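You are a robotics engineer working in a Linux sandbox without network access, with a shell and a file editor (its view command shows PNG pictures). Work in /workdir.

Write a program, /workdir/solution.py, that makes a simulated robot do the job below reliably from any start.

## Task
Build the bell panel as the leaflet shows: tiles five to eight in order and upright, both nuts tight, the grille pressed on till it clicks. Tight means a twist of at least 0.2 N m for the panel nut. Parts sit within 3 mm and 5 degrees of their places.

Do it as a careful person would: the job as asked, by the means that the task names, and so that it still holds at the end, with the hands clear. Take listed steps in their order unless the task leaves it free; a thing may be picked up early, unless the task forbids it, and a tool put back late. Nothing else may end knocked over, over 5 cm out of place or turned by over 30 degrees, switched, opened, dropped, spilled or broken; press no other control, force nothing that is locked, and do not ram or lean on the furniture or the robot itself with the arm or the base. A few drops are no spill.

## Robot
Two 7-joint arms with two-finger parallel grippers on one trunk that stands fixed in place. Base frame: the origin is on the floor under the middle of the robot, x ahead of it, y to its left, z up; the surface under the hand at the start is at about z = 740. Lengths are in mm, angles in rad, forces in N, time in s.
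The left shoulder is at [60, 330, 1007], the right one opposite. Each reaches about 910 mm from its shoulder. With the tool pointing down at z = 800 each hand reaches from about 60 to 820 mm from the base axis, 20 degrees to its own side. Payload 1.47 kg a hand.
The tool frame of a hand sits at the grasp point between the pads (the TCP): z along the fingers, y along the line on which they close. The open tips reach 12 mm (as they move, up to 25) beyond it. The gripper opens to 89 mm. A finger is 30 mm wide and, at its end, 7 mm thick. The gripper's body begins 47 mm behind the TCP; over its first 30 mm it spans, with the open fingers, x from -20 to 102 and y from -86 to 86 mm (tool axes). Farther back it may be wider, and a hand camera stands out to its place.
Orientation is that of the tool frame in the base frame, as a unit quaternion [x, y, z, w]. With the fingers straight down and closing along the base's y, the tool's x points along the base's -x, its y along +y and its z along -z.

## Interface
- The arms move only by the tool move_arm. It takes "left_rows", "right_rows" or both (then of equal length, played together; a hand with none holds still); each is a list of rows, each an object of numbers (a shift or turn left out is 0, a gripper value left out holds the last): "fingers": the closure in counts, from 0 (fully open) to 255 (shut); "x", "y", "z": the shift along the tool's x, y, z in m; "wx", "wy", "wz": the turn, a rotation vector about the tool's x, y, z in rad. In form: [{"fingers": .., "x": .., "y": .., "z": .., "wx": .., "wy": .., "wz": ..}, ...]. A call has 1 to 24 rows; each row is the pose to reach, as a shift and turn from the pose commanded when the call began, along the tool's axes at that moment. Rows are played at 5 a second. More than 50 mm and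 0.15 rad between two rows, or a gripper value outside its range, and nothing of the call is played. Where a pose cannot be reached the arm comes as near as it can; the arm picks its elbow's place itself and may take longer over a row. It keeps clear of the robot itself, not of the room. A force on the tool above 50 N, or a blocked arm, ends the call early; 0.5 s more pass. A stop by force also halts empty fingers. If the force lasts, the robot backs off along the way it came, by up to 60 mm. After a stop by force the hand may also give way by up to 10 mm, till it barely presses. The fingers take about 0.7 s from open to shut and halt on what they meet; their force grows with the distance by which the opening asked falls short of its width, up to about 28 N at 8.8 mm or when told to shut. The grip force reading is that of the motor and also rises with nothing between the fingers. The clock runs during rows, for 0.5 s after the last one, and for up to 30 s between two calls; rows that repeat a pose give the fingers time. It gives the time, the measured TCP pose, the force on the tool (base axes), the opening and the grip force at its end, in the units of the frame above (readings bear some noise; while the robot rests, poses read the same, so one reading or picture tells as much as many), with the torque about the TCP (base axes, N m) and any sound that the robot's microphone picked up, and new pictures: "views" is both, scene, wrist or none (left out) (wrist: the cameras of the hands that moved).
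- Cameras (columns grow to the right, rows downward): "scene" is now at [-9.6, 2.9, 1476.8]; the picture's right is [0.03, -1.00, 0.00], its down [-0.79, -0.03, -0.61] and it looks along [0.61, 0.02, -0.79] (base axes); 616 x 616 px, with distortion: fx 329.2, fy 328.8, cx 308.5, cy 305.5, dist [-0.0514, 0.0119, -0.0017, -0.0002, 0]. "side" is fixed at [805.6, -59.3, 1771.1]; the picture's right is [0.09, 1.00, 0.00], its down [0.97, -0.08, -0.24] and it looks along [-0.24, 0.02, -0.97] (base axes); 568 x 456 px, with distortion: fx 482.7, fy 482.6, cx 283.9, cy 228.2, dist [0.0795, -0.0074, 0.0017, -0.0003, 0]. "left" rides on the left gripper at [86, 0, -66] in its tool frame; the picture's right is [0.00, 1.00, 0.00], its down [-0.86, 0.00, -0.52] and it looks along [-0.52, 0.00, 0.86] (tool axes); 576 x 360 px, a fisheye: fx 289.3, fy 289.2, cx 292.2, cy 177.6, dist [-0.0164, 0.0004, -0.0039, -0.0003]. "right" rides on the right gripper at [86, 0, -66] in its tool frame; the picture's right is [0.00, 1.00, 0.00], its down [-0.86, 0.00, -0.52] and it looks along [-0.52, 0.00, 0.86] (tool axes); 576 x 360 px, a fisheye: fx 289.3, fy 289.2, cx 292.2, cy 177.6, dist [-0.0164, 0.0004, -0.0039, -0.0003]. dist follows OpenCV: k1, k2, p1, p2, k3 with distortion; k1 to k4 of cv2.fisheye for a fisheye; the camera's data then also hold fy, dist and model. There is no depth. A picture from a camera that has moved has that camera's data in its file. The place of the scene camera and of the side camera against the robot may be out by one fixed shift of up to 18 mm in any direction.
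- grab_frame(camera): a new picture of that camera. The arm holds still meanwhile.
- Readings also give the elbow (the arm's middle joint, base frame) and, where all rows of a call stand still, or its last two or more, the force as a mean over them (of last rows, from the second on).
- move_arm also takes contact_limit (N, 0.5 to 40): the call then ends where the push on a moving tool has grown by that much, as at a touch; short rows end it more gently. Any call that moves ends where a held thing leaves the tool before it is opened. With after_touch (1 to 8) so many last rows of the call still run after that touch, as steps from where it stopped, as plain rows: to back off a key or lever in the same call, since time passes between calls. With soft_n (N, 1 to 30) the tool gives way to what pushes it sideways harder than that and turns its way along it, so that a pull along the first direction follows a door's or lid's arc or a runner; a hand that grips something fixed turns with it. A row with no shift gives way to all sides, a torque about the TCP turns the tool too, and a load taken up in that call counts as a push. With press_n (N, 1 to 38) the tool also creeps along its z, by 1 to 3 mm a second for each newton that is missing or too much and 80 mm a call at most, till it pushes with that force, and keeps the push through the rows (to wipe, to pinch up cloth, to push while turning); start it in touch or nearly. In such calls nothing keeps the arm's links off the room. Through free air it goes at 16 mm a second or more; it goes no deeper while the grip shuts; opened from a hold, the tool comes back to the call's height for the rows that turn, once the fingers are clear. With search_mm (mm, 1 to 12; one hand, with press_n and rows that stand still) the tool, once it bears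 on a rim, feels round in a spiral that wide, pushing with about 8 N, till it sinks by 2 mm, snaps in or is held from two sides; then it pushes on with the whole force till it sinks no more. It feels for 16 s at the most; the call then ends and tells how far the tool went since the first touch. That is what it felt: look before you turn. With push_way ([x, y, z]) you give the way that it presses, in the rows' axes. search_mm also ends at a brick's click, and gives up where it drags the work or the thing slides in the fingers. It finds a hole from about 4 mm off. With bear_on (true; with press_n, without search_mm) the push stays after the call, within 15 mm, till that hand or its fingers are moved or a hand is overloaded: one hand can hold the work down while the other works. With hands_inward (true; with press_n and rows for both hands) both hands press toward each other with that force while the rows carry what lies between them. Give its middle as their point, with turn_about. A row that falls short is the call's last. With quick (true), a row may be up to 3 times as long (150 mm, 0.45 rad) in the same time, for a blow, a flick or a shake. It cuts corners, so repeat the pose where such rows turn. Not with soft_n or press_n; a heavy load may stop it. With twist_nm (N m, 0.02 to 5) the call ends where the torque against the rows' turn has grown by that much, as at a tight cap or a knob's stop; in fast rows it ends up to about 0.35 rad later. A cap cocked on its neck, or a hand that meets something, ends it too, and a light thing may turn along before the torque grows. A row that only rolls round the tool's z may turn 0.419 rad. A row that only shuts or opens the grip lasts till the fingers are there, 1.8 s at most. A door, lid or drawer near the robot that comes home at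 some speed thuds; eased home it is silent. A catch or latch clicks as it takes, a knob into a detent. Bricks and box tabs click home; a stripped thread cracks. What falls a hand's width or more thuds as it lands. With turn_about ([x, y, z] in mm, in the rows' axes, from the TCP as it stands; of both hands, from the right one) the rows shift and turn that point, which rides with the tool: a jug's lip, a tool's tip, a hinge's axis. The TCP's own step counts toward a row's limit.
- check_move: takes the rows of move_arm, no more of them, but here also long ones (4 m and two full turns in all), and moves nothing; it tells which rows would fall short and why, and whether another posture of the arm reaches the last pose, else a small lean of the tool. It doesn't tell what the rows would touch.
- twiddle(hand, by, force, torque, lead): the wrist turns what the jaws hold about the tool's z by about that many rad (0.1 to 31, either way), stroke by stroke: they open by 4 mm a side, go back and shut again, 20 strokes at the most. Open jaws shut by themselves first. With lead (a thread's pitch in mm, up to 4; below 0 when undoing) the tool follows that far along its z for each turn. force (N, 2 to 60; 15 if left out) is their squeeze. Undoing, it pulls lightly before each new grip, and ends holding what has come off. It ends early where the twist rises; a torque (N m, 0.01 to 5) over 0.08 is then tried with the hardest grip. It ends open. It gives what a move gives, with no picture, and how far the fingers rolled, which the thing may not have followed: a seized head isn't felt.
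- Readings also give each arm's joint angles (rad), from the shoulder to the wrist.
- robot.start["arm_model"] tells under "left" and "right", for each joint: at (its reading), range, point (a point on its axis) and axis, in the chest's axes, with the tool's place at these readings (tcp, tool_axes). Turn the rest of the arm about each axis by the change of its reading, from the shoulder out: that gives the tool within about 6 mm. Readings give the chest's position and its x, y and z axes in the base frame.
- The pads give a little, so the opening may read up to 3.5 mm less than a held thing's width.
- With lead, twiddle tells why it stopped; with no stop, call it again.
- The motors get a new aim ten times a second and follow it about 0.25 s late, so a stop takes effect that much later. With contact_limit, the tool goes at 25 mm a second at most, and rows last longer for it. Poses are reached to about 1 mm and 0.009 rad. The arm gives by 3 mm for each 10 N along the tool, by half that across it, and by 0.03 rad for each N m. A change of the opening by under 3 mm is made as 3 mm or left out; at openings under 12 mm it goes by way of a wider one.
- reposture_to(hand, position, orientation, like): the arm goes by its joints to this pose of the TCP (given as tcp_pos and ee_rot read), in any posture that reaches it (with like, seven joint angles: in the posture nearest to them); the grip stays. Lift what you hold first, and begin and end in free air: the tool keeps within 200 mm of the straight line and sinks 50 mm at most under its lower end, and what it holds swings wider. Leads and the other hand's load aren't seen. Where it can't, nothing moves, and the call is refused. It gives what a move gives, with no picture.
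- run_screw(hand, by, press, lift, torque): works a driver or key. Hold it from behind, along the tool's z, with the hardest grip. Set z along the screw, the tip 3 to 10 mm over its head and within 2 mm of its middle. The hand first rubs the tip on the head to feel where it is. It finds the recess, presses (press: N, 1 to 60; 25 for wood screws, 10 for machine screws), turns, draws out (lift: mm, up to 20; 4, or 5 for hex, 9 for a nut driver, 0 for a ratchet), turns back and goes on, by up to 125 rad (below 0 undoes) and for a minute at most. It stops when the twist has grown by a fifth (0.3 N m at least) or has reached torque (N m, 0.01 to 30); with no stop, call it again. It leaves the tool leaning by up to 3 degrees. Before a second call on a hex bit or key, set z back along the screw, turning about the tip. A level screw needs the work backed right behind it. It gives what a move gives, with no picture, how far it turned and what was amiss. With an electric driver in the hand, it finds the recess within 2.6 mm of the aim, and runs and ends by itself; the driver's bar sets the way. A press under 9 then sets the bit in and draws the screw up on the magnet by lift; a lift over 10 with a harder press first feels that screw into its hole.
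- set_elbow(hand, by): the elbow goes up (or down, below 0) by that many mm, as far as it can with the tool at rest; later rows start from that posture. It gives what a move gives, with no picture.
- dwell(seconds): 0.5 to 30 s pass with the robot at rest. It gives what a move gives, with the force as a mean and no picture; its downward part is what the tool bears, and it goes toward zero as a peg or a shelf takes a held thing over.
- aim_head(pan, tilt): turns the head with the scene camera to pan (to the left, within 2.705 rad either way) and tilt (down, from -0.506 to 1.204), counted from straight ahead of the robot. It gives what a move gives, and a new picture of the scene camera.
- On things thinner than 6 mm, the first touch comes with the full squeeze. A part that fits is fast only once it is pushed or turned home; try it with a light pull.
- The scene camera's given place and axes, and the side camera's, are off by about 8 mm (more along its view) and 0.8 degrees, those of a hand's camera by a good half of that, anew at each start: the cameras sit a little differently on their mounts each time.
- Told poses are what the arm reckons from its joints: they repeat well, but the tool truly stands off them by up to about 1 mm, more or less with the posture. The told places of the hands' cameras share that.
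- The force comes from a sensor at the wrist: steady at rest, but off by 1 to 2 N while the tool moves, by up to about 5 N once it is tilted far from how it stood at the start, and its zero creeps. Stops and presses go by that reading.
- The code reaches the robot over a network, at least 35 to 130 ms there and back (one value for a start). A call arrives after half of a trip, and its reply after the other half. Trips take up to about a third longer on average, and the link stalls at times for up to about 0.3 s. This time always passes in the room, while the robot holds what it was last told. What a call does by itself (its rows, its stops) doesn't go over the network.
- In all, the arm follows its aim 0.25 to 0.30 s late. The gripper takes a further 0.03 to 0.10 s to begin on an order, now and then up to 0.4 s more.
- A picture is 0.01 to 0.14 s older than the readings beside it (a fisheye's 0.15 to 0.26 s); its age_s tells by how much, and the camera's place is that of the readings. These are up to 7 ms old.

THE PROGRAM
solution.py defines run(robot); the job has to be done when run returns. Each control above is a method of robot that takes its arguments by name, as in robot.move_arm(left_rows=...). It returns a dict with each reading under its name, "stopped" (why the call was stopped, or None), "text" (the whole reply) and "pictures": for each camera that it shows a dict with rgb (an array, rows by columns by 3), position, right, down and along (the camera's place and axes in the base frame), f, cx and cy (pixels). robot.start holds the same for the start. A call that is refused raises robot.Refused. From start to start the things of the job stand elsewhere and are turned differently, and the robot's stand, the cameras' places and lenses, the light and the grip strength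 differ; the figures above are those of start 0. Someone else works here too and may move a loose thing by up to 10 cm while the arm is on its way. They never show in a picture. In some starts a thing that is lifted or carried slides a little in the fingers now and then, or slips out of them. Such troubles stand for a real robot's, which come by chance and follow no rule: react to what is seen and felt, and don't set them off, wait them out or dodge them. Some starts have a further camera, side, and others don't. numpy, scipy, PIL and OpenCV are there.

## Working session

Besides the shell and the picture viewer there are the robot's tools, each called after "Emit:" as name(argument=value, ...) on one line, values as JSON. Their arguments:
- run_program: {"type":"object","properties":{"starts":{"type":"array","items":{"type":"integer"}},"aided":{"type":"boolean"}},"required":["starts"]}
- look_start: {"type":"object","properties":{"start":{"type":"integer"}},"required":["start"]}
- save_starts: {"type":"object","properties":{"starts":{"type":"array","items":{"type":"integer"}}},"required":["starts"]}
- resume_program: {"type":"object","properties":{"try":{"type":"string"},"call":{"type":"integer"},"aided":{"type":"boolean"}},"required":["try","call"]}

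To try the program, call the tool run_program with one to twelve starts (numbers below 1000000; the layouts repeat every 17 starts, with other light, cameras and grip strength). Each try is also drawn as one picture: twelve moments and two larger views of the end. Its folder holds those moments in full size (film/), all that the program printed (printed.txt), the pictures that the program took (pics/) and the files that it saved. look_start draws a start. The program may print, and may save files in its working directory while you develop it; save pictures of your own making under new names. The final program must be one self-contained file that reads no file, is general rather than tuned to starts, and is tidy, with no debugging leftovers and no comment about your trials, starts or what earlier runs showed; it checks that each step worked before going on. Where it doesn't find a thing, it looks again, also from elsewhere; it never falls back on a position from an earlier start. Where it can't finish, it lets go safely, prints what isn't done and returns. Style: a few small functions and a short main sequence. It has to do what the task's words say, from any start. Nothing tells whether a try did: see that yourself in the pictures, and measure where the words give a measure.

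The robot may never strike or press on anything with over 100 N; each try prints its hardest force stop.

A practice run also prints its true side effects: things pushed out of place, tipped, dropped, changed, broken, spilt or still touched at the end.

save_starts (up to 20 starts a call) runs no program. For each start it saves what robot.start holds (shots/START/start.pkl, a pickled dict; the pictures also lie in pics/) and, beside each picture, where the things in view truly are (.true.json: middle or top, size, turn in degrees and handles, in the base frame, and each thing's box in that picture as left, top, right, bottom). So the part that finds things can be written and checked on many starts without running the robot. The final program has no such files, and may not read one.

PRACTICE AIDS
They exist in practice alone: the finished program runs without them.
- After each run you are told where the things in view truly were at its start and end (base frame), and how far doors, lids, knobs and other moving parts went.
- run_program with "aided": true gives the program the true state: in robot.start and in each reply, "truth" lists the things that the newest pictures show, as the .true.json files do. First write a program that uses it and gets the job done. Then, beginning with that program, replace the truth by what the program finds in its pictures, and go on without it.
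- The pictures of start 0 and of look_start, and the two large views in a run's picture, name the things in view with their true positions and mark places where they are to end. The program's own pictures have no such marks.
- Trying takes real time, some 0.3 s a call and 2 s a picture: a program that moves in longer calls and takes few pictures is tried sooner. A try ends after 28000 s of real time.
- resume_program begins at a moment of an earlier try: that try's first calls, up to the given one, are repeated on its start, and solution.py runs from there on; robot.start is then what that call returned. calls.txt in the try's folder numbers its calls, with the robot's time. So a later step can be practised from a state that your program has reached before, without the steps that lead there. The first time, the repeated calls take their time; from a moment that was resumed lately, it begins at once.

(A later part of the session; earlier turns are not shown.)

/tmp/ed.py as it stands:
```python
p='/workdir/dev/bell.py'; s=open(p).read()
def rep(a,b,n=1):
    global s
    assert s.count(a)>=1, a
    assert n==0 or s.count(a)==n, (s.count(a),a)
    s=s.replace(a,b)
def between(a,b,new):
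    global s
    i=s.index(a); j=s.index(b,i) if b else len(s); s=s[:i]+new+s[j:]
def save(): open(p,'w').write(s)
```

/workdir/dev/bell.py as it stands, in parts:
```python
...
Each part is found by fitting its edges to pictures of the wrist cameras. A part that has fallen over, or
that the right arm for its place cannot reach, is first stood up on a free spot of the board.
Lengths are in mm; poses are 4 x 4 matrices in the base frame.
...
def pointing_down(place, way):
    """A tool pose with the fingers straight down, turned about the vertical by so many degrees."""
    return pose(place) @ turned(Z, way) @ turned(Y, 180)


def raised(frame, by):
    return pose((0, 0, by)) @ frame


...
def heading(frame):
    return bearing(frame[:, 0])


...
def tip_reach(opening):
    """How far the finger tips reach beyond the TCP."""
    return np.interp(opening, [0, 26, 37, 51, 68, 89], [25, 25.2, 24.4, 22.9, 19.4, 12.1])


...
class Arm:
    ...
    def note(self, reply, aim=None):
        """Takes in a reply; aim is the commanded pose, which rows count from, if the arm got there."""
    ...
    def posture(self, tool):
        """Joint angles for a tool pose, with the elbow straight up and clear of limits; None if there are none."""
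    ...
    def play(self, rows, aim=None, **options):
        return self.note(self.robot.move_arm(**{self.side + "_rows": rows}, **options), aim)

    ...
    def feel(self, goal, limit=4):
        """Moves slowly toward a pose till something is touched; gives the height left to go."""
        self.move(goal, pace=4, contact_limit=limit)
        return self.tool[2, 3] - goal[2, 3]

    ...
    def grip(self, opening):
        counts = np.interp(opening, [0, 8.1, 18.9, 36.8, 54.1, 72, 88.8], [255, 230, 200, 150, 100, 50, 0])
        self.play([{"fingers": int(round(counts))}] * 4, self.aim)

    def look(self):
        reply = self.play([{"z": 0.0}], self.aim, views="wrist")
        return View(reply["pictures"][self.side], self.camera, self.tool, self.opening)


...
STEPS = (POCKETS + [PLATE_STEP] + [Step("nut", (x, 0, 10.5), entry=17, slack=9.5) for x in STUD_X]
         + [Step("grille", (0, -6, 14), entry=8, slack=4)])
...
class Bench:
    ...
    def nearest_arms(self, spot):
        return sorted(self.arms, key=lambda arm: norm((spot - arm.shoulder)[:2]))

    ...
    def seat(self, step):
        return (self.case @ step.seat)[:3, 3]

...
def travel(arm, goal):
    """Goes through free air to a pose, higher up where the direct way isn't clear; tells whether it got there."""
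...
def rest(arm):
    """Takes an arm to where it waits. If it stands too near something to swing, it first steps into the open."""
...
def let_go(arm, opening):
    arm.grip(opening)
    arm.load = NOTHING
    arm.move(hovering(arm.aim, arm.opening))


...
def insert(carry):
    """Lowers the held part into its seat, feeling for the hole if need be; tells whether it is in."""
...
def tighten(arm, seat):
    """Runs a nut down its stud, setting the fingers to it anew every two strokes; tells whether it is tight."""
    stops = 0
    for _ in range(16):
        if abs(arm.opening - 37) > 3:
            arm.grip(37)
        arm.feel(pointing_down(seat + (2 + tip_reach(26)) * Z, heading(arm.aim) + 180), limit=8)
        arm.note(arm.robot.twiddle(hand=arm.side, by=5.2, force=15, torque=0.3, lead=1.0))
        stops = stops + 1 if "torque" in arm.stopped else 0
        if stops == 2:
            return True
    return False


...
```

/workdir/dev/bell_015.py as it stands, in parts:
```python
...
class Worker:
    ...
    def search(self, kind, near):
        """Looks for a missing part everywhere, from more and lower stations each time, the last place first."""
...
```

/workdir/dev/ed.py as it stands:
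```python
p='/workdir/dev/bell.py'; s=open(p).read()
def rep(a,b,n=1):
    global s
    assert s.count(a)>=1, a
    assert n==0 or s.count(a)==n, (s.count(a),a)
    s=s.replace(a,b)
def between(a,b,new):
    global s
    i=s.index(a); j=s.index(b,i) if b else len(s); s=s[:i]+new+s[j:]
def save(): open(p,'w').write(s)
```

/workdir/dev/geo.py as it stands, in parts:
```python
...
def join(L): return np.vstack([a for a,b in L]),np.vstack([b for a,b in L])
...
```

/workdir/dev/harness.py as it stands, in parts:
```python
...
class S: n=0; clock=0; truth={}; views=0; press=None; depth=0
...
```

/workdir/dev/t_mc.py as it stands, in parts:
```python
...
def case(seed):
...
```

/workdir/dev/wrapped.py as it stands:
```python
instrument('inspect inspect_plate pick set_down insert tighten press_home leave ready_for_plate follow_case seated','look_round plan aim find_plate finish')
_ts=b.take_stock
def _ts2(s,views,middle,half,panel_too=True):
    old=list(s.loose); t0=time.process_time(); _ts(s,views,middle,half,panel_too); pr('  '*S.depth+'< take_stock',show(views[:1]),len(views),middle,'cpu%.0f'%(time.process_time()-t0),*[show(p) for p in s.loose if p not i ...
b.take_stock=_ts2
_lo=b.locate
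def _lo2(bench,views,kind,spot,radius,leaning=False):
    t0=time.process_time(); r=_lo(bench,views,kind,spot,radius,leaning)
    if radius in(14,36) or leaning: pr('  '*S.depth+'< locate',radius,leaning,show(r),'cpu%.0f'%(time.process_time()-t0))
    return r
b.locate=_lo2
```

```bash
cd /workdir && grep "=== step 13\|=== end" runs/019_start6[0-6]/log.txt runs/027_start1011/log.txt | cut -c1-120; cat >> dev/harness.py <<'E'
def measure_nuts(ways):
    w=S.bench
    for step,way in zip(b.STEPS[11:13],ways):
        arm=w.nearest_arms(w.seat(step))[0]; b.rest(arm.other); seat=arm.case@step.seat
        def yaw():
            arm.look(); return [t['yaw'] for t in S.truth if t['name']=='panel nut' and np.linalg.norm(t['centre']-seat[:3,3])<10]
        def torque(n=14):
            v=[arm.robot.dwell(seconds=0.5)[arm.side+'_ft_torque'][2] for _ in range(n)]; return np.mean(v),np.std(v)
        bearing=np.degrees(np.arctan2(*(seat[:3,3]-arm.shoulder)[1::-1]))+180
        arm.grip(37); tool=b.pointing_down(seat[:3,3]+(2+b.tip_reach(26))*b.Z,bearing)
        b.travel(arm,b.raised(tool,30)); arm.feel(tool); z=torque(30); print('nut',way,'zero %.3f sd %.3f'%z,yaw()); arm.grip(0); h0=b.heading(arm.tool)
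        for k in range(24):
            r=arm.play([{'wz':way*(0.008 if k<14 else 0.02)}]*3); t=torque()
            print('  hand %.1f torque %.2f'%(b.heading(arm.tool)-h0,t[0]-z[0]),yaw(),r.get('heard') or '',flush=True)
        b.let_go(arm,37)
E
cat > solution.py <<'E'
import sys; sys.path.insert(0,'/workdir/dev')
import harness
def run(robot):
    harness.run(robot, state='/workdir/runs/027_start1011/state_13.pkl', last=12)
    harness.measure_nuts((1,-1))
E
```

```text
runs/019_start62/log.txt:=== end at call 118, clock 268, real 308, cpu 54, fitted 1
runs/019_start63/log.txt:=== step 13 grille at call 504, clock 1374, real 2315, cpu 65, rss 347
runs/019_start63/log.txt:=== end at call 533, clock 1431, real 2378, cpu 67, fitted 14
runs/019_start64/log.txt:=== step 13 grille at call 813, clock 1838, real 2665, cpu 149, rss 352
runs/019_start64/log.txt:=== end at call 842, clock 1893, real 2726, cpu 151, fitted 14
runs/019_start65/log.txt:=== step 13 grille at call 480, clock 1325, real 2175, cpu 69, rss 347
runs/019_start65/log.txt:=== end at call 510, clock 1387, real 2266, cpu 70, fitted 14
runs/019_start66/log.txt:=== step 13 grille at call 803, clock 2003, real 2808, cpu 235, rss 370
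runs/019_start66/log.txt:=== end at call 856, clock 2112, real 2946, cpu 239, fitted 14
runs/027_start1011/log.txt:=== step 13 grille at call 721, clock 1767, real 2635, cpu 103, rss 355
runs/027_start1011/log.txt:=== end at call 799, clock 1916, real 2805, cpu 111, fitted 14
```

Emit:
resume_program(try="027_start1011", call=721, aided=true)

```text
start 1011: the program ran to its end; ended at 2680 s after 844 calls; force stops 0; side effects: none; picture: runs/029_start1011/film.png
truly, at the start (base frame, mm): door speaker middle [427.0, -187.0, 763.0], turned -163.0 degrees; panel lamp middle [620.0, -324.0, 746.0], turned 140.0 degrees; flat five tile middle [677.0, 431.0, 753.0], turned -85.0 degrees; bell button middle [583.0, 347.0, 765.0], turned -122.0 degrees; flat six tile middle [651.0, 321.0, 763.0], turned -40.0 degrees; bell button middle [708.0, -26.0, 765.0], turned 176.0 degrees; flat seven tile middle [764.0, 54.0, 753.0], turned -68.0 degrees; bell button middle [717.0, 301.0, 765.0], turned 41.0 degrees; flat eight tile middle [611.0, 267.0, 763.0], turned 28.0 degrees; bell button middle [532.0, 306.0, 765.0], turned -119.0 degrees; bell face plate middle [485.0, 50.0, 768.0], turned -90.0 degrees; panel nut middle [551.0, -128.0, 758.0], turned 117.0 degrees; panel nut middle [614.0, -183.0, 758.0], turned -75.0 degrees; speaker grille middle [750.0, -158.0, 755.0], turned 110.0 degrees; brown work board middle [580.0, 50.0, 750.0], turned -90.0 degrees; bell panel case middle [635.0, 50.0, 774.0], turned -90.0 degrees
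truly, at the end (base frame, mm): door speaker middle [626.0, 50.0, 775.0], turned -167.0 degrees; panel lamp middle [669.0, 49.0, 775.0], turned -91.0 degrees; flat five tile middle [654.0, 139.0, 775.0], turned -91.0 degrees; bell button middle [608.0, -40.0, 777.0], turned 47.0 degrees; flat six tile middle [653.0, 102.0, 775.0], turned -91.0 degrees; bell button middle [611.0, 102.0, 777.0], turned 179.0 degrees; flat seven tile middle [652.0, -2.0, 775.0], turned -91.0 degrees; bell button middle [610.0, -3.0, 777.0], turned 44.0 degrees; flat eight tile middle [651.0, -41.0, 775.0], turned -91.0 degrees; bell button middle [612.0, 139.0, 777.0], turned -125.0 degrees; bell face plate middle [632.0, 49.0, 784.0], turned -91.0 degrees; panel nut middle [635.0, 171.0, 786.0], turned 106.0 degrees; panel nut middle [630.0, -72.0, 787.0], turned -64.0 degrees; speaker grille middle [755.0, -158.0, 754.0], turned 109.0 degrees; bell panel case middle [632.0, 50.0, 774.0], turned -91.0 degrees; brown work board middle [580.0, 50.0, 750.0], turned -90.0 degrees
truly, parts that move: letter box door of flat 8 turns from 0 (shut) to 88 (open) degrees: 0 at the start, 0 to 0 on the way, 0 at the end; letter box lock of flat 7 turns from 0 (shut) to 90 (open) degrees: 0 at the start, 0 to 0 on the way, 0 at the end; letter box door of flat 7 turns from 0 (shut) to 88 (open) degrees: 0 at the start, 0 to 0 on the way, 0 at the end
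The bell panel is built.
nut 1 zero -0.002 sd 0.004 [103.0]
  hand 0.0 torque 0.00 [103.0] 
  hand -0.4 torque 0.01 [103.0] 
  hand -1.0 torque -0.01 [103.0] 
  hand -1.5 torque 0.01 [103.0] 
  hand -2.0 torque -0.00 [103.0] 
  hand -2.5 torque -0.01 [103.0] 
  hand -2.8 torque -0.02 [103.0] 
  hand -3.1 torque -0.03 [103.0] 
  hand -3.6 torque -0.02 [103.0] 
  hand -4.2 torque -0.02 [103.0] 
  hand -4.7 torque -0.02 [104.0] 
  hand -5.2 torque -0.10 [104.0] 
  hand -5.8 torque -0.07 [104.0] 
  hand -6.3 torque -0.02 [105.0] 
  hand -7.3 torque -0.06 [105.0] 
  hand -8.4 torque -0.07 [106.0] 
  hand -9.7 torque -0.09 [107.0] 
  hand -10.7 torque 0.02 [107.0] 
  hand -11.7 torque 0.00 [107.0] 
  hand -12.9 torque 0.08 [107.0] 
  hand -13.8 torque 0.07 [107.0] 
  hand -14.9 torque 0.07 [106.0] 
  hand -16.2 torque 0.12 [106.0] 
  hand -17.1 torque 0.09 [105.0] 
nut -1 zero 0.008 sd 0.004 [-88.0]
  hand 0.1 torque -0.03 [-87.0] 
  hand 0.7 torque -0.04 [-86.0] 
  hand 1.0 torque -0.02 [-86.0] 
  hand 1.5 torque -0.05 [-85.0] 
  hand 1.9 torque -0.05 [-84.0] 
  hand 2.4 torque -0.04 [-84.0] 
  hand 2.8 torque -0.05 [-83.0] 
  hand 3.3 torque -0.05 [-82.0] 
  hand 3.8 torque -0.07 [-81.0] 
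  hand 4.1 torque -0.08 [-80.0] 
  hand 4.6 torque -0.03 [-79.0] 
  hand 5.1 torque -0.01 [-78.0] 
  hand 5.6 torque -0.05 [-77.0] 
  hand 6.2 torque -0.05 [-76.0] 
  hand 7.6 torque -0.05 [-75.0] 
  hand 8.5 torque 0.02 [-73.0] 
  hand 9.6 torque -0.00 [-72.0] 
  hand 10.8 torque -0.00 [-71.0] 
  hand 11.9 torque -0.01 [-70.0] 
  hand 13.2 torque -0.02 [-68.0] 
  hand 14.2 torque -0.02 [-67.0] 
  hand 15.4 torque -0.01 [-66.0] 
  hand 16.6 torque -0.02 [-65.0] 
  hand 17.6 torque -0.01 [-64.0]
```

```bash
cd /workdir && cat >> dev/harness.py <<'E'
def graded(plans):
    w=S.bench
    for step,plan in zip(b.STEPS[11:13],plans):
        arm=w.nearest_arms(w.seat(step))[0]; b.rest(arm.other); seat=arm.case@step.seat
        def yaw():
            arm.look(); return [(t['yaw'],t['centre'][2]) for t in S.truth if t['name']=='panel nut' and np.linalg.norm(t['centre']-seat[:3,3])<10]
        bearing=np.degrees(np.arctan2(*(seat[:3,3]-arm.shoulder)[1::-1]))+180
        arm.grip(37); tool=b.pointing_down(seat[:3,3]+(2+b.tip_reach(26))*b.Z,bearing)
        b.travel(arm,b.raised(tool,30)); arm.feel(tool); print('nut',yaw())
        for by,t in plan:
            arm.feel(b.pointing_down(tool[:3,3],b.heading(arm.aim)+180),limit=8); c=S.clock
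            r=arm.note(arm.robot.twiddle(hand=arm.side,by=by,force=15,torque=t,lead=np.sign(by)*1.0))
            print('  by',by,'torque',t,'%.0fs'%(S.clock-c),r['fingers rolled'],r['strokes'],arm.stopped,r.get('heard') or '',yaw(),flush=True)
        b.let_go(arm,37)
E
cat > solution.py <<'E'
import sys; sys.path.insert(0,'/workdir/dev')
import harness
def run(robot):
    harness.run(robot, state='/workdir/runs/027_start1011/state_13.pkl', last=12)
    harness.graded([[(1.0,t) for t in (0.2,0.3,0.3,0.4,0.4,0.5,0.5,0.7,1.0,1.5)],[(-0.3,t) for t in (0.05,0.1,0.15,0.2,0.25,0.3)]+[(1.0,t) for t in (0.03,0.05,0.07,0.1,0.15,0.2,0.25,0.3,0.4)]])
E
```

```text
(no output)
```

Emit:
resume_program(try="027_start1011", call=721, aided=true)

```text
start 1011: the program ran to its end; ended at 2112 s after 89 calls; force stops 0; side effects: none; picture: runs/030_start1011/film.png
truly, at the start (base frame, mm): door speaker middle [427.0, -187.0, 763.0], turned -163.0 degrees; panel lamp middle [620.0, -324.0, 746.0], turned 140.0 degrees; flat five tile middle [677.0, 431.0, 753.0], turned -85.0 degrees; bell button middle [583.0, 347.0, 765.0], turned -122.0 degrees; flat six tile middle [651.0, 321.0, 763.0], turned -40.0 degrees; bell button middle [708.0, -26.0, 765.0], turned 176.0 degrees; flat seven tile middle [764.0, 54.0, 753.0], turned -68.0 degrees; bell button middle [717.0, 301.0, 765.0], turned 41.0 degrees; flat eight tile middle [611.0, 267.0, 763.0], turned 28.0 degrees; bell button middle [532.0, 306.0, 765.0], turned -119.0 degrees; bell face plate middle [485.0, 50.0, 768.0], turned -90.0 degrees; panel nut middle [551.0, -128.0, 758.0], turned 117.0 degrees; panel nut middle [614.0, -183.0, 758.0], turned -75.0 degrees; speaker grille middle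 [750.0, -158.0, 755.0], turned 110.0 degrees; brown work board middle [580.0, 50.0, 750.0], turned -90.0 degrees; bell panel case middle [635.0, 50.0, 774.0], turned -90.0 degrees
truly, at the end (base frame, mm): door speaker middle [626.0, 50.0, 775.0], turned -167.0 degrees; panel lamp middle [668.0, 49.0, 775.0], turned -91.0 degrees; flat five tile middle [654.0, 139.0, 775.0], turned -91.0 degrees; bell button middle [608.0, -40.0, 777.0], turned 47.0 degrees; flat six tile middle [653.0, 102.0, 775.0], turned -91.0 degrees; bell button middle [611.0, 102.0, 777.0], turned 179.0 degrees; flat seven tile middle [651.0, -2.0, 775.0], turned -91.0 degrees; bell button middle [609.0, -2.0, 777.0], turned 44.0 degrees; flat eight tile middle [651.0, -41.0, 775.0], turned -91.0 degrees; bell button middle [612.0, 139.0, 777.0], turned -125.0 degrees; bell face plate middle [632.0, 49.0, 784.0], turned -91.0 degrees; panel nut middle [634.0, 172.0, 786.0], turned 100.0 degrees; panel nut middle [629.0, -72.0, 786.0], turned -89.0 degrees; speaker grille middle [752.0, -158.0, 754.0], turned 110.0 degrees; bell panel case middle [632.0, 50.0, 774.0], turned -91.0 degrees; brown work board middle [580.0, 50.0, 750.0], turned -90.0 degrees
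The bell panel is built.
nut [(103.0, 786.0)]
  by 1.0 torque 0.2 12s 0.017 2 the twist at the wrist rose to the torque asked for  [(103.0, 786.0)]
  by 1.0 torque 0.3 13s 0.279 2 the twist at the wrist rose to the torque asked for  [(103.0, 786.0)]
  by 1.0 torque 0.3 14s 0.506 2 the twist at the wrist rose to the torque asked for  [(103.0, 786.0)]
  by 1.0 torque 0.4 14s 0.995 2   [(102.0, 786.0)]
  by 1.0 torque 0.4 7s 0.995 1   [(102.0, 786.0)]
  by 1.0 torque 0.5 6s 0.995 1   [(102.0, 786.0)]
  by 1.0 torque 0.5 14s 0.995 1   [(101.0, 786.0)]
  by 1.0 torque 0.7 14s 0.995 1   [(101.0, 786.0)]
  by 1.0 torque 1.0 13s 0.995 1   [(101.0, 786.0)]
  by 1.0 torque 1.5 13s 0.995 1   [(100.0, 786.0)]
nut [(-88.0, 786.0)]
  by -0.3 torque 0.05 11s 0.0 2 the twist at the wrist rose to the torque asked for  [(-88.0, 786.0)]
  by -0.3 torque 0.1 12s 0.0 2 the twist at the wrist rose to the torque asked for  [(-82.0, 786.0)]
  by -0.3 torque 0.15 12s 0.0 2 the twist at the wrist rose to the torque asked for  [(-80.0, 786.0)]
  by -0.3 torque 0.2 5s -0.297 1   [(-63.0, 787.0)]
  by -0.3 torque 0.25 5s -0.297 1   [(-46.0, 787.0)]
  by -0.3 torque 0.3 5s -0.297 1   [(-29.0, 787.0)]
  by 1.0 torque 0.03 13s 0.681 2 the twist at the wrist rose to the torque asked for  [(-72.0, 786.0)]
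  by 1.0 torque 0.05 12s 0.017 2 the twist at the wrist rose to the torque asked for  [(-71.0, 786.0)]
  by 1.0 torque 0.07 11s 0.035 2 the twist at the wrist rose to the torque asked for  [(-71.0, 786.0)]
  by 1.0 torque 0.1 12s 0.017 2 the twist at the wrist rose to the torque asked for  [(-76.0, 786.0)]
  by 1.0 torque 0.15 12s 0.017 2 the twist at the wrist rose to the torque asked for  [(-79.0, 786.0)]
  by 1.0 torque 0.2 11s 0.017 2 the twist at the wrist rose to the torque asked for  [(-85.0, 786.0)]
  by 1.0 torque 0.25 12s 0.017 2 the twist at the wrist rose to the torque asked for  [(-88.0, 786.0)]
  by 1.0 torque 0.3 14s 0.506 2 the twist at the wrist rose to the torque asked for  [(-88.0, 786.0)]
  by 1.0 torque 0.4 7s 0.995 1   [(-89.0, 786.0)]
```

```bash
cd /workdir && python3 - <<'E'
import glob,re
for f in sorted(glob.glob('runs/01[5-9]*/log.txt')+glob.glob('runs/027*/log.txt')):
    s=''
    for l in open(f):
        if '> tighten' in l or '=== step 1' in l: s+=' |' if not s.endswith('|') and s else ''
        if ' twid ' in l:
            r=float(re.search(r"'fingers rolled': ([-\d.]+)",l)[1])
            s+= (' T%.1f'%r if 'torque asked' in l else ' S?' if 'STOP' in l else '.')
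    if s: print(f[5:-8],s)
E
grep -n "follow_case\|INJ\|=== step 1\|NOINS\|search_mm" runs/027_start1011/log.txt | cut -c1-200
```

```text
124:=== step 1 lamp at call 82, clock 169, real 215, cpu 32, rss 355
405:  .262 t524 move r [649.8  -2.9 809.5] o17.6 F[ 0.1 -0.7  8.1] j7 -1.0 j3 0.0 {'press_n': 8, 'search_mm': 4}  ODD {'the right tool went since the first touch': [-6.1, -1.2, -0.2]}
413:> follow_case ()
425:< follow_case  None
471:INJECTED drop [-9.5  3.8  3.2]
478:> follow_case ()
489:< follow_case  None
605:  .393 t774 move r [610.5 101.3 804.9] o16.0 F[-0.8  0.5  0.3] j7 0.7 j3 0.0 {'press_n': 8, 'search_mm': 4} STOP stopped in row 4 (right hand): it sank and bears again, or is held from two sides; 
683:INJECTED drop [-18.4 -23.8   6. ]
690:> follow_case ()
701:< follow_case  None
875:=== step 10 plate at call 569, clock 1118, real 1157, cpu 95, rss 355
948:=== step 11 nut at call 603, clock 1177, real 1210, cpu 97, rss 355
974:INJECTED drop [-3.6 28.9 14.8]
981:> follow_case ()
992:< follow_case  None
1053:=== step 12 nut at call 677, clock 1510, real 2139, cpu 102, rss 355
1115:=== step 13 grille at call 721, clock 1767, real 2635, cpu 103, rss 355
1169:INJECTED drop [  0.7 -28.1   5.5]
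1176:> follow_case ()
1188:< follow_case  NoneTraceback (most recent call last):
  File "<stdin>", line 7, in <module>
TypeError: 'NoneType' object is not subscriptable
```

```bash
cd /workdir && python3 - <<'E'
import glob,re
for f in sorted(glob.glob('runs/01[5-9]*/log.txt')+glob.glob('runs/027*/log.txt')):
    s=''
    for l in open(f):
        if '> tighten' in l or '=== step 1' in l: s+=' |' if not s.endswith('|') and s else ''
        if ' twid ' in l:
            m=re.search(r"'fingers rolled': ([-\d.]+)",l); r=float(m[1]) if m else 0
            s+= (' T%.1f'%r if 'torque asked' in l else ' S?' if 'STOP' in l else '.')
    if s: print(f[5:-8],s)
E
sed -n 385,426p runs/027_start1011/log.txt | cut -c1-210
```

```text
015_start34  S? S? S? S? S? S?
015_start36 .. T5.4 |.. S? S? S? S? | S? S? S? S? S? S? | S? S? S? S? S? S? | S? S? S? S? S? S? | S? S? S? S? S? S? | S? S? S? S? S? S? | S? S? S? S? S? S? | S? S? S? S? S? S?
015_start39 .. T5.0 |.. T5.4 |
015_start42 .. S? S? S? S? | S? S? S? S? S? S? | S? S? S? S? S? S? | S? S? S? S? S? S?
017_start42 ....... T1.5 T1.0 |....... T2.5 T3.3 |
018_start52 ....... T1.5 T0.0 |....... T1.5 T4.2 |
018_start54 ....... T1.4. T0.0 T0.0 |....... T3.1 T4.6 |
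018_start57 ....... T1.1 T0.0 |....... T1.1 T3.5 | T0.0.. T0.5. T0.0 T0.5 |
018_start58 ....... T1.4 T0.0 |....... T2.0 T0.0 |
018_start60 ....... T1.5 T1.6 |....... T1.4 T0.0 |
018_start61 ....... T1.1 T3.6 |....... T1.4 T0.4 |
019_start63 ....... T1.4 T1.6 |....... T1.5 T3.1 |
019_start64 ....... T1.5 T0.0 |....... T1.4 T4.5 |
019_start65 ....... T1.4 T4.7 |....... T1.4 T0.8 |
019_start66 ....... T1.5 T4.6 |....... T1.1 T3.4 |
019_start72 ....... T1.4 T4.3 |....... T1.1 T0.0 |
027_start1007 ....... T1.6 T0.0 |... S?. S? S?. S? S?......
027_start1009 ....... T1.5 T0.5 |....... T1.1 T1.0 |
027_start1011 ....... T1.5 T2.5 |....... T1.4 T0.0 |
027_start1014 ....... T1.4 T0.5 |....... T1.5 T0.0 |
027_start1016 ....... T2.1 T4.0 |....... T1.4 T0.0 |
027_start1019 ....... T1.5 T0.0 |....... T1.4 T0.0 |
    .250 t486 repo r [ 669.9 -136.2  832.6] o88.3 F[ 0.1  0.3 -0.1] j7 2.3 j3 -0.0   
    .251 t487 move r [ 669.9 -136.3  832.8] o88.3 F[ 0.1  0.3 -0.2] j7 2.3 j3 -0.0   
  < look_round (, [ 670.  -136.2  764.4], 832.40) (v66, v67, v68, v69)
  < locate 14 False <7 [ 669.6 -136.3  764.2] T1 y-121 e0.78 p0.84 err [-0.4 -0.3  1.2] true T0 y-120> cpu1
< inspect  <7 [ 669.6 -136.3  764.2] T1 y-121 e0.78 p0.84 err [-0.4 -0.3  1.2] true T0 y-120>
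< plan (, <7 [ 669.6 -136.3  764.2] T1 y-121 e0.78 p0.84 err [-0.4 -0.3  1.2] true T0 y-120>, step-7) {right 7 seat room13 w20 pitch0}
> pick ({right 7 seat room13 w20 pitch0})
  .252 t490 move r [ 669.9 -136.3  832.7] o32.3 F[-0.2  0.1 -0.2] j7 2.3 j3 -0.0   
  .253 t494 repo r [ 669.8 -137.   835.3] o32.3 F[-0.1  0.2 -0.1] j7 -0.7 j3 0.0   
  .254 t497 move r [ 669.9 -136.4  794. ] o32.3 F[0.  0.4 0.1] j7 -0.7 j3 0.0 {'contact_limit': 4}  
  .255 t498 move r [ 670.  -136.3  794.3] o20.0 F[0.1 0.6 0. ] j7 -0.7 j3 0.0   
  .256 t500 move r [ 669.4 -136.6  807.8] o20.0 F[-0.1  0.2 -0.4] j7 -0.7 j3 0.0 {'contact_limit': 6}  
  .257 t501 move r [ 670.2 -136.7  851.8] o20.0 F[-0.1  0.3 -0.5] j7 -0.7 j3 0.0   
< pick  True
> insert ({right 7 seat room13 w20 pitch0})
  .258 t503 repo r [655.   -1.6 850.5] o18.4 F[-0.5  0.1 -1.3] j7 -1.1 j3 -0.0   
    .259 t503 move r [655.2  -2.1 851.4] o18.4 F[ 0.   0.2 -0.2] j7 -1.1 j3 -0.0   
  < aim ({right 7 seat room13 w20 pitch1}) [655.3  -1.7 804.4] T180 y90
  .260 t506 move r [655.3  -2.  821.5] o18.4 F[ 0.   0.4 -0.3] j7 -1.1 j3 0.0 {'contact_limit': 4}  
  .261 t507 move r [656.   -2.  809.6] o18.4 F[0.2 0.5 0.6] j7 -1.1 j3 0.0 {'contact_limit': 6} STOP stopped in row 6 (right hand): the force on the tool changed by as much as was asked; the commanded pose now 
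  .262 t524 move r [649.8  -2.9 809.5] o17.6 F[ 0.1 -0.7  8.1] j7 -1.0 j3 0.0 {'press_n': 8, 'search_mm': 4}  ODD {'the right tool went since the first touch': [-6.1, -1.2, -0.2]}
  .263 t526 move r [646.7  -3.4 837.9] o0.0 F[ 0.   0.4 -0.1] j7 -1.0 j3 0.0  STOP stopped in row 3 (right hand): the held thing left the tool; the commanded pose is now the measured one ODD {'stopped in row 3 
  .264 t526 repo r [655.4  -1.6 835. ] o0.0 F[-0.2  0.1  0.3] j7 -1.1 j3 0.0   
< insert  False
> leave ({right 7 seat room13 w20 pitch1})
  .265 t528 move r [655.3  -1.7 835. ] o0.0 F[0.1 0.3 0.1] j7 -1.1 j3 0.0   
  .266 t529 move r [655.3  -1.7 835. ] o0.0 F[ 0.   0.4 -0.1] j7 -1.1 j3 0.0   
< leave  None
> follow_case ()
    .267 t532 repo r [ 309.8 -340.1 1020.1] o0.0 F[ 0.2  0.3 -0.2] j7 -2.3 j3 -0.0   
    .268 t533 move l [ 309.9  440.2 1019.7] o88.3 F[-0.2  0.5  0. ] j7 -2.4 j3 -0.0   
    .269 t536 repo l [635.4  51.3 890.9] o88.3 F[-0.1  0.2 -0.1] j7 -2.4 j3 -0.0   
    .270 t538 move l [635.3  50.2 890.7] o88.3 F[-0.2  0.4  0. ] j7 -2.4 j3 -0.0   
    .271 t541 repo l [635.   50.1 889.8] o88.3 F[-0.1  0.3 -0.1] j7 -0.8 j3 0.0   
    .272 t541 move l [634.9  50.1 889.8] o88.3 F[-0.1  0.3  0. ] j7 -0.8 j3 0.0   
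    .273 t544 repo l [634.8  50.  889.8] o88.3 F[ 0.   0.4 -0.2] j7 0.8 j3 -0.0   
    .274 t545 move l [635.   50.1 890.2] o88.3 F[-0.1  0.4 -0.1] j7 0.8 j3 -0.0   
    .275 t547 repo l [635.4  50.  890.1] o88.3 F[0.1 0.4 0.2] j7 2.4 j3 -0.0   
    .276 t548 move l [635.3  49.6 889.9] o88.3 F[0.  0.3 0. ] j7 2.4 j3 -0.0   
  < look_round (, [635.2  50.4 776. ], 890) (v71, v72, v73, v74)
< follow_case  None
> inspect (, step-7)
```

```bash
cd /workdir && cat >> dev/harness.py <<'E'
def deep():
    w=S.bench
    for step in b.STEPS[11:13]:
        arm=w.nearest_arms(w.seat(step))[0]; b.rest(arm.other); seat=arm.case@step.seat
        def yaw():
            arm.look(); return [t['yaw'] for t in S.truth if t['name']=='panel nut' and np.linalg.norm(t['centre']-seat[:3,3])<10]
        way=b.heading(arm.case)+(152 if step.seat[0,3]>0 else 28)
        way=min((way,way+180),key=lambda a:abs((lambda j:9 if j is None else j[6])(arm.posture(b.pointing_down(seat[:3,3]+30*b.Z,a)))))
        arm.grip(37); b.travel(arm,b.pointing_down(seat[:3,3]+60*b.Z,way)); print('nut',yaw())
        for depth,rate,n in ((2,0.05,6),(2,0.015,20),(2,0.15,2),(-1,0.05,6),(-4,0.05,6),(-4,0.015,20),(-4,0.15,2)):
            arm.grip(35); left=arm.feel(b.pointing_down(seat[:3,3]+(depth+b.tip_reach(26))*b.Z,way+9),limit=8); arm.grip(0)
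            r=arm.play([{'wz':rate*(k+1)} for k in range(n)])
            T=[r[arm.side+'_ft_torque'][2]]+[arm.robot.dwell(seconds=0.5)[arm.side+'_ft_torque'][2] for _ in range(5)]
            print('  depth',depth,'left %.1f'%left,'rate',rate,'open',arm.opening,'F',r[arm.side+'_finger_force'],' '.join('%.2f'%t for t in T),arm.stopped[:40],yaw(),flush=True)
        for t in (0.3,0.35,0.4,0.5):
            arm.grip(35); arm.feel(b.pointing_down(seat[:3,3]+(-4+b.tip_reach(26))*b.Z,way+9),limit=8); arm.grip(0); h=b.heading(arm.tool)
            r=arm.play([{'wz':0.02*(k+1)} for k in range(18)],twist_nm=t); print('  twist',t,'%.0f'%(b.heading(arm.tool)-h),arm.stopped[:60],r.get('heard') or '',yaw())
        b.let_go(arm,37)
E
cat > solution.py <<'E'
import sys; sys.path.insert(0,'/workdir/dev')
import harness
def run(robot):
    harness.run(robot, state='/workdir/runs/027_start1011/state_13.pkl', last=12)
    harness.deep()
E
```

```text
(no output)
```

Emit:
resume_program(try="027_start1011", call=721, aided=true)

```text
start 1011: the program ran to its end; ended at 2060 s after 192 calls; force stops 0; side effects: none; picture: runs/031_start1011/film.png
truly, at the start (base frame, mm): door speaker middle [427.0, -187.0, 763.0], turned -163.0 degrees; panel lamp middle [620.0, -324.0, 746.0], turned 140.0 degrees; flat five tile middle [677.0, 431.0, 753.0], turned -85.0 degrees; bell button middle [583.0, 347.0, 765.0], turned -122.0 degrees; flat six tile middle [651.0, 321.0, 763.0], turned -40.0 degrees; bell button middle [708.0, -26.0, 765.0], turned 176.0 degrees; flat seven tile middle [764.0, 54.0, 753.0], turned -68.0 degrees; bell button middle [717.0, 301.0, 765.0], turned 41.0 degrees; flat eight tile middle [611.0, 267.0, 763.0], turned 28.0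 degrees; bell button middle [532.0, 306.0, 765.0], turned -119.0 degrees; bell face plate middle [485.0, 50.0, 768.0], turned -90.0 degrees; panel nut middle [551.0, -128.0, 758.0], turned 117.0 degrees; panel nut middle [614.0, -183.0, 758.0], turned -75.0 degrees; speaker grille middle [750.0, -158.0, 755.0], turned 110.0 degrees; brown work board middle [580.0, 50.0, 750.0], turned -90.0 degrees; bell panel case middle [635.0, 50.0, 774.0], turned -90.0 degrees
truly, at the end (base frame, mm): door speaker middle [626.0, 50.0, 775.0], turned -167.0 degrees; panel lamp middle [669.0, 49.0, 775.0], turned -91.0 degrees; flat five tile middle [655.0, 139.0, 775.0], turned -91.0 degrees; bell button middle [608.0, -39.0, 777.0], turned 47.0 degrees; flat six tile middle [653.0, 102.0, 775.0], turned -91.0 degrees; bell button middle [612.0, 102.0, 777.0], turned 179.0 degrees; flat seven tile middle [652.0, -2.0, 775.0], turned -91.0 degrees; bell button middle [610.0, -2.0, 777.0], turned 44.0 degrees; flat eight tile middle [651.0, -41.0, 775.0], turned -91.0 degrees; bell button middle [612.0, 140.0, 777.0], turned -125.0 degrees; bell face plate middle [632.0, 49.0, 784.0], turned -91.0 degrees; panel nut middle [635.0, 172.0, 786.0], turned 98.0 degrees; panel nut middle [630.0, -72.0, 786.0], turned -90.0 degrees; speaker grille middle [753.0, -158.0, 754.0], turned 110.0 degrees; bell panel case middle [632.0, 50.0, 774.0], turned -91.0 degrees; brown work board middle [580.0, 50.0, 750.0], turned -90.0 degrees
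The bell panel is built.
nut [103.0]
  depth 2 left -0.1 rate 0.05 open 25.6 F 28.1 0.28 0.15 0.12 0.01 0.09 0.16  [103.0]
  depth 2 left -0.0 rate 0.015 open 25.6 F 28.1 0.30 0.14 0.19 0.09 0.06 0.18  [102.0]
  depth 2 left 0.1 rate 0.15 open 25.6 F 27.8 0.30 0.14 0.13 0.10 0.20 0.02  [102.0]
  depth -1 left -0.5 rate 0.05 open 25.6 F 27.8 0.30 0.25 0.22 0.03 0.04 0.00  [102.0]
  depth -4 left -0.0 rate 0.05 open 25.6 F 27.6 0.29 0.24 0.10 0.02 0.17 0.16  [101.0]
  depth -4 left 0.5 rate 0.015 open 25.6 F 28.2 0.25 0.23 0.05 0.09 0.02 0.12  [101.0]
  depth -4 left 0.5 rate 0.15 open 25.6 F 27.4 0.29 0.20 0.03 0.19 0.00 0.18  [101.0]
  twist 0.3 -12 stopped in row 12 (left hand): the torque grew by the amount  [100.0]
  twist 0.35 -20   [99.0]
  twist 0.4 -20   [99.0]
  twist 0.5 -20   [98.0]
nut [-88.0]
  depth 2 left -0.6 rate 0.05 open 25.6 F 27.9 0.10 -0.07 -0.05 0.07 -0.08 -0.18  [-88.0]
  depth 2 left 0.7 rate 0.015 open 25.6 F 27.4 0.06 0.00 -0.05 -0.03 0.05 0.02  [-88.0]
  depth 2 left -0.2 rate 0.15 open 25.6 F 27.7 0.06 -0.03 0.03 -0.07 -0.16 -0.07  [-88.0]
  depth -1 left -0.5 rate 0.05 open 25.6 F 27.7 0.12 -0.02 -0.06 0.05 -0.16 -0.04  [-88.0]
  depth -4 left 0.1 rate 0.05 open 25.6 F 27.9 0.12 -0.04 0.00 0.07 0.06 -0.17  [-88.0]
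  depth -4 left 0.5 rate 0.015 open 25.6 F 28.3 0.04 -0.06 0.07 0.08 -0.19 0.01  [-89.0]
  depth -4 left -0.1 rate 0.15 open 25.6 F 27.6 0.06 -0.12 -0.01 -0.08 -0.04 0.03  [-88.0]
  twist 0.3 -1 stopped in row 3 (right hand): the torque grew by the amount  [-88.0]
  twist 0.35 -20   [-89.0]
  twist 0.4 -20   [-90.0]
  twist 0.5 -21   [-90.0]
```

```bash
cd /workdir && cat >> dev/harness.py <<'E'
def sweep():
    w=S.bench
    for step in b.STEPS[11:13]:
        arm=w.nearest_arms(w.seat(step))[0]; b.rest(arm.other); seat=arm.case@step.seat
        def yaw():
            arm.look(); return [t['yaw'] for t in S.truth if t['name']=='panel nut' and np.linalg.norm(t['centre']-seat[:3,3])<10]
        way=np.degrees(np.arctan2(*(seat[:3,3]-arm.shoulder)[1::-1]))+180+70
        arm.grip(37); b.travel(arm,b.pointing_down(seat[:3,3]+60*b.Z,way)); arm.feel(b.pointing_down(seat[:3,3]+(2+b.tip_reach(26))*b.Z,way),limit=8)
        zero=arm.robot.dwell(seconds=0.5)[arm.side+'_ft_torque'][2]; y=yaw(); arm.grip(0)
        T=[arm.play([{'wz':0.05},{'wz':0.1}])[arm.side+'_ft_torque'][2]-zero for _ in range(24)]
        print('nut',y,' '.join('%.2f'%t for t in T),yaw())
        b.let_go(arm,37)
E
sed -i 's/harness.deep()/harness.sweep()/' solution.py
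```

```text
(no output)
```

Emit:
resume_program(try="027_start1011", call=721, aided=true)

```text
start 1011: the program ran to its end; ended at 1851 s after 68 calls; force stops 0; side effects: none; picture: runs/032_start1011/film.png
truly, at the start (base frame, mm): door speaker middle [427.0, -187.0, 763.0], turned -163.0 degrees; panel lamp middle [620.0, -324.0, 746.0], turned 140.0 degrees; flat five tile middle [677.0, 431.0, 753.0], turned -85.0 degrees; bell button middle [583.0, 347.0, 765.0], turned -122.0 degrees; flat six tile middle [651.0, 321.0, 763.0], turned -40.0 degrees; bell button middle [708.0, -26.0, 765.0], turned 176.0 degrees; flat seven tile middle [764.0, 54.0, 753.0], turned -68.0 degrees; bell button middle [717.0, 301.0, 765.0], turned 41.0 degrees; flat eight tile middle [611.0, 267.0, 763.0], turned 28.0 degrees; bell button middle [532.0, 306.0, 765.0], turned -119.0 degrees; bell face plate middle [485.0, 50.0, 768.0], turned -90.0 degrees; panel nut middle [551.0, -128.0, 758.0], turned 117.0 degrees; panel nut middle [614.0, -183.0, 758.0], turned -75.0 degrees; speaker grille middle [750.0, -158.0, 755.0], turned 110.0 degrees; brown work board middle [580.0, 50.0, 750.0], turned -90.0 degrees; bell panel case middle [635.0, 50.0, 774.0], turned -90.0 degrees
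truly, at the end (base frame, mm): door speaker middle [626.0, 50.0, 775.0], turned -167.0 degrees; panel lamp middle [669.0, 48.0, 775.0], turned -91.0 degrees; flat five tile middle [654.0, 139.0, 775.0], turned -91.0 degrees; bell button middle [608.0, -40.0, 777.0], turned 47.0 degrees; flat six tile middle [653.0, 102.0, 775.0], turned -91.0 degrees; bell button middle [611.0, 102.0, 777.0], turned 179.0 degrees; flat seven tile middle [651.0, -2.0, 775.0], turned -91.0 degrees; bell button middle [609.0, -3.0, 777.0], turned 44.0 degrees; flat eight tile middle [651.0, -41.0, 775.0], turned -91.0 degrees; bell button middle [612.0, 139.0, 777.0], turned -125.0 degrees; bell face plate middle [632.0, 49.0, 784.0], turned -91.0 degrees; panel nut middle [635.0, 171.0, 786.0], turned 101.0 degrees; panel nut middle [629.0, -72.0, 786.0], turned -91.0 degrees; speaker grille middle [752.0, -158.0, 754.0], turned 110.0 degrees; bell panel case middle [632.0, 50.0, 774.0], turned -91.0 degrees; brown work board middle [580.0, 50.0, 750.0], turned -90.0 degrees
The bell panel is built.
nut [103.0] 0.29 0.20 0.14 0.04 0.21 0.30 0.26 0.18 0.10 0.18 0.39 0.28 0.19 0.15 0.10 0.33 0.31 0.24 0.10 0.07 0.28 0.30 0.23 0.16 [101.0]
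nut [-88.0] 0.17 0.09 0.20 0.39 0.24 0.22 0.11 0.12 0.23 0.30 0.22 0.13 0.05 0.25 0.33 0.18 0.19 0.13 0.16 0.26 0.21 0.22 0.09 0.12 [-91.0]
```

```bash
cd /workdir && python3 - <<'E'
exec(open('/workdir/dev/ed.py').read())
rep('''    """Runs a nut down its stud, setting the fingers to it anew every two strokes; tells whether it is tight."""
''','''    """Runs a nut down its stud till it twice holds the torque, then nips it up; tells whether it is tight."""
''')
rep('''force=15, torque=0.3, lead=1.0))
        stops = stops + 1 if "torque" in arm.stopped else 0
        if stops == 2:
''','''force=15, torque=0.25, lead=1.0))
        stops = stops + 1 if "torque" in arm.stopped else 0
        if stops == 2:
            arm.note(arm.robot.twiddle(hand=arm.side, by=2.0, force=15, torque=0.32, lead=1.0))
''')
rep('''that the right arm for its place cannot reach, is first stood up on a free spot of the board.''','''that no hand can carry straight to its seat, is first stood up on a free spot of the board.''')
save()
E
cp dev/bell.py solution.py && cp dev/bell.py dev/bell_033.py && python3 -c "import solution" && awk 'length>120' solution.py | wc -l && diff dev/bell_028.py solution.py
```

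```text
0
4c4
< that the right arm for its place cannot reach, is first stood up on a free spot of the board.
---
> that no hand can carry straight to its seat, is first stood up on a free spot of the board.
1365c1365
<     """Runs a nut down its stud, setting the fingers to it anew every two strokes; tells whether it is tight."""
---
>     """Runs a nut down its stud till it twice holds the torque, then nips it up; tells whether it is tight."""
1371c1371
<         arm.note(arm.robot.twiddle(hand=arm.side, by=5.2, force=15, torque=0.3, lead=1.0))
---
>         arm.note(arm.robot.twiddle(hand=arm.side, by=5.2, force=15, torque=0.25, lead=1.0))
1373a1374
>             arm.note(arm.robot.twiddle(hand=arm.side, by=2.0, force=15, torque=0.32, lead=1.0))
```

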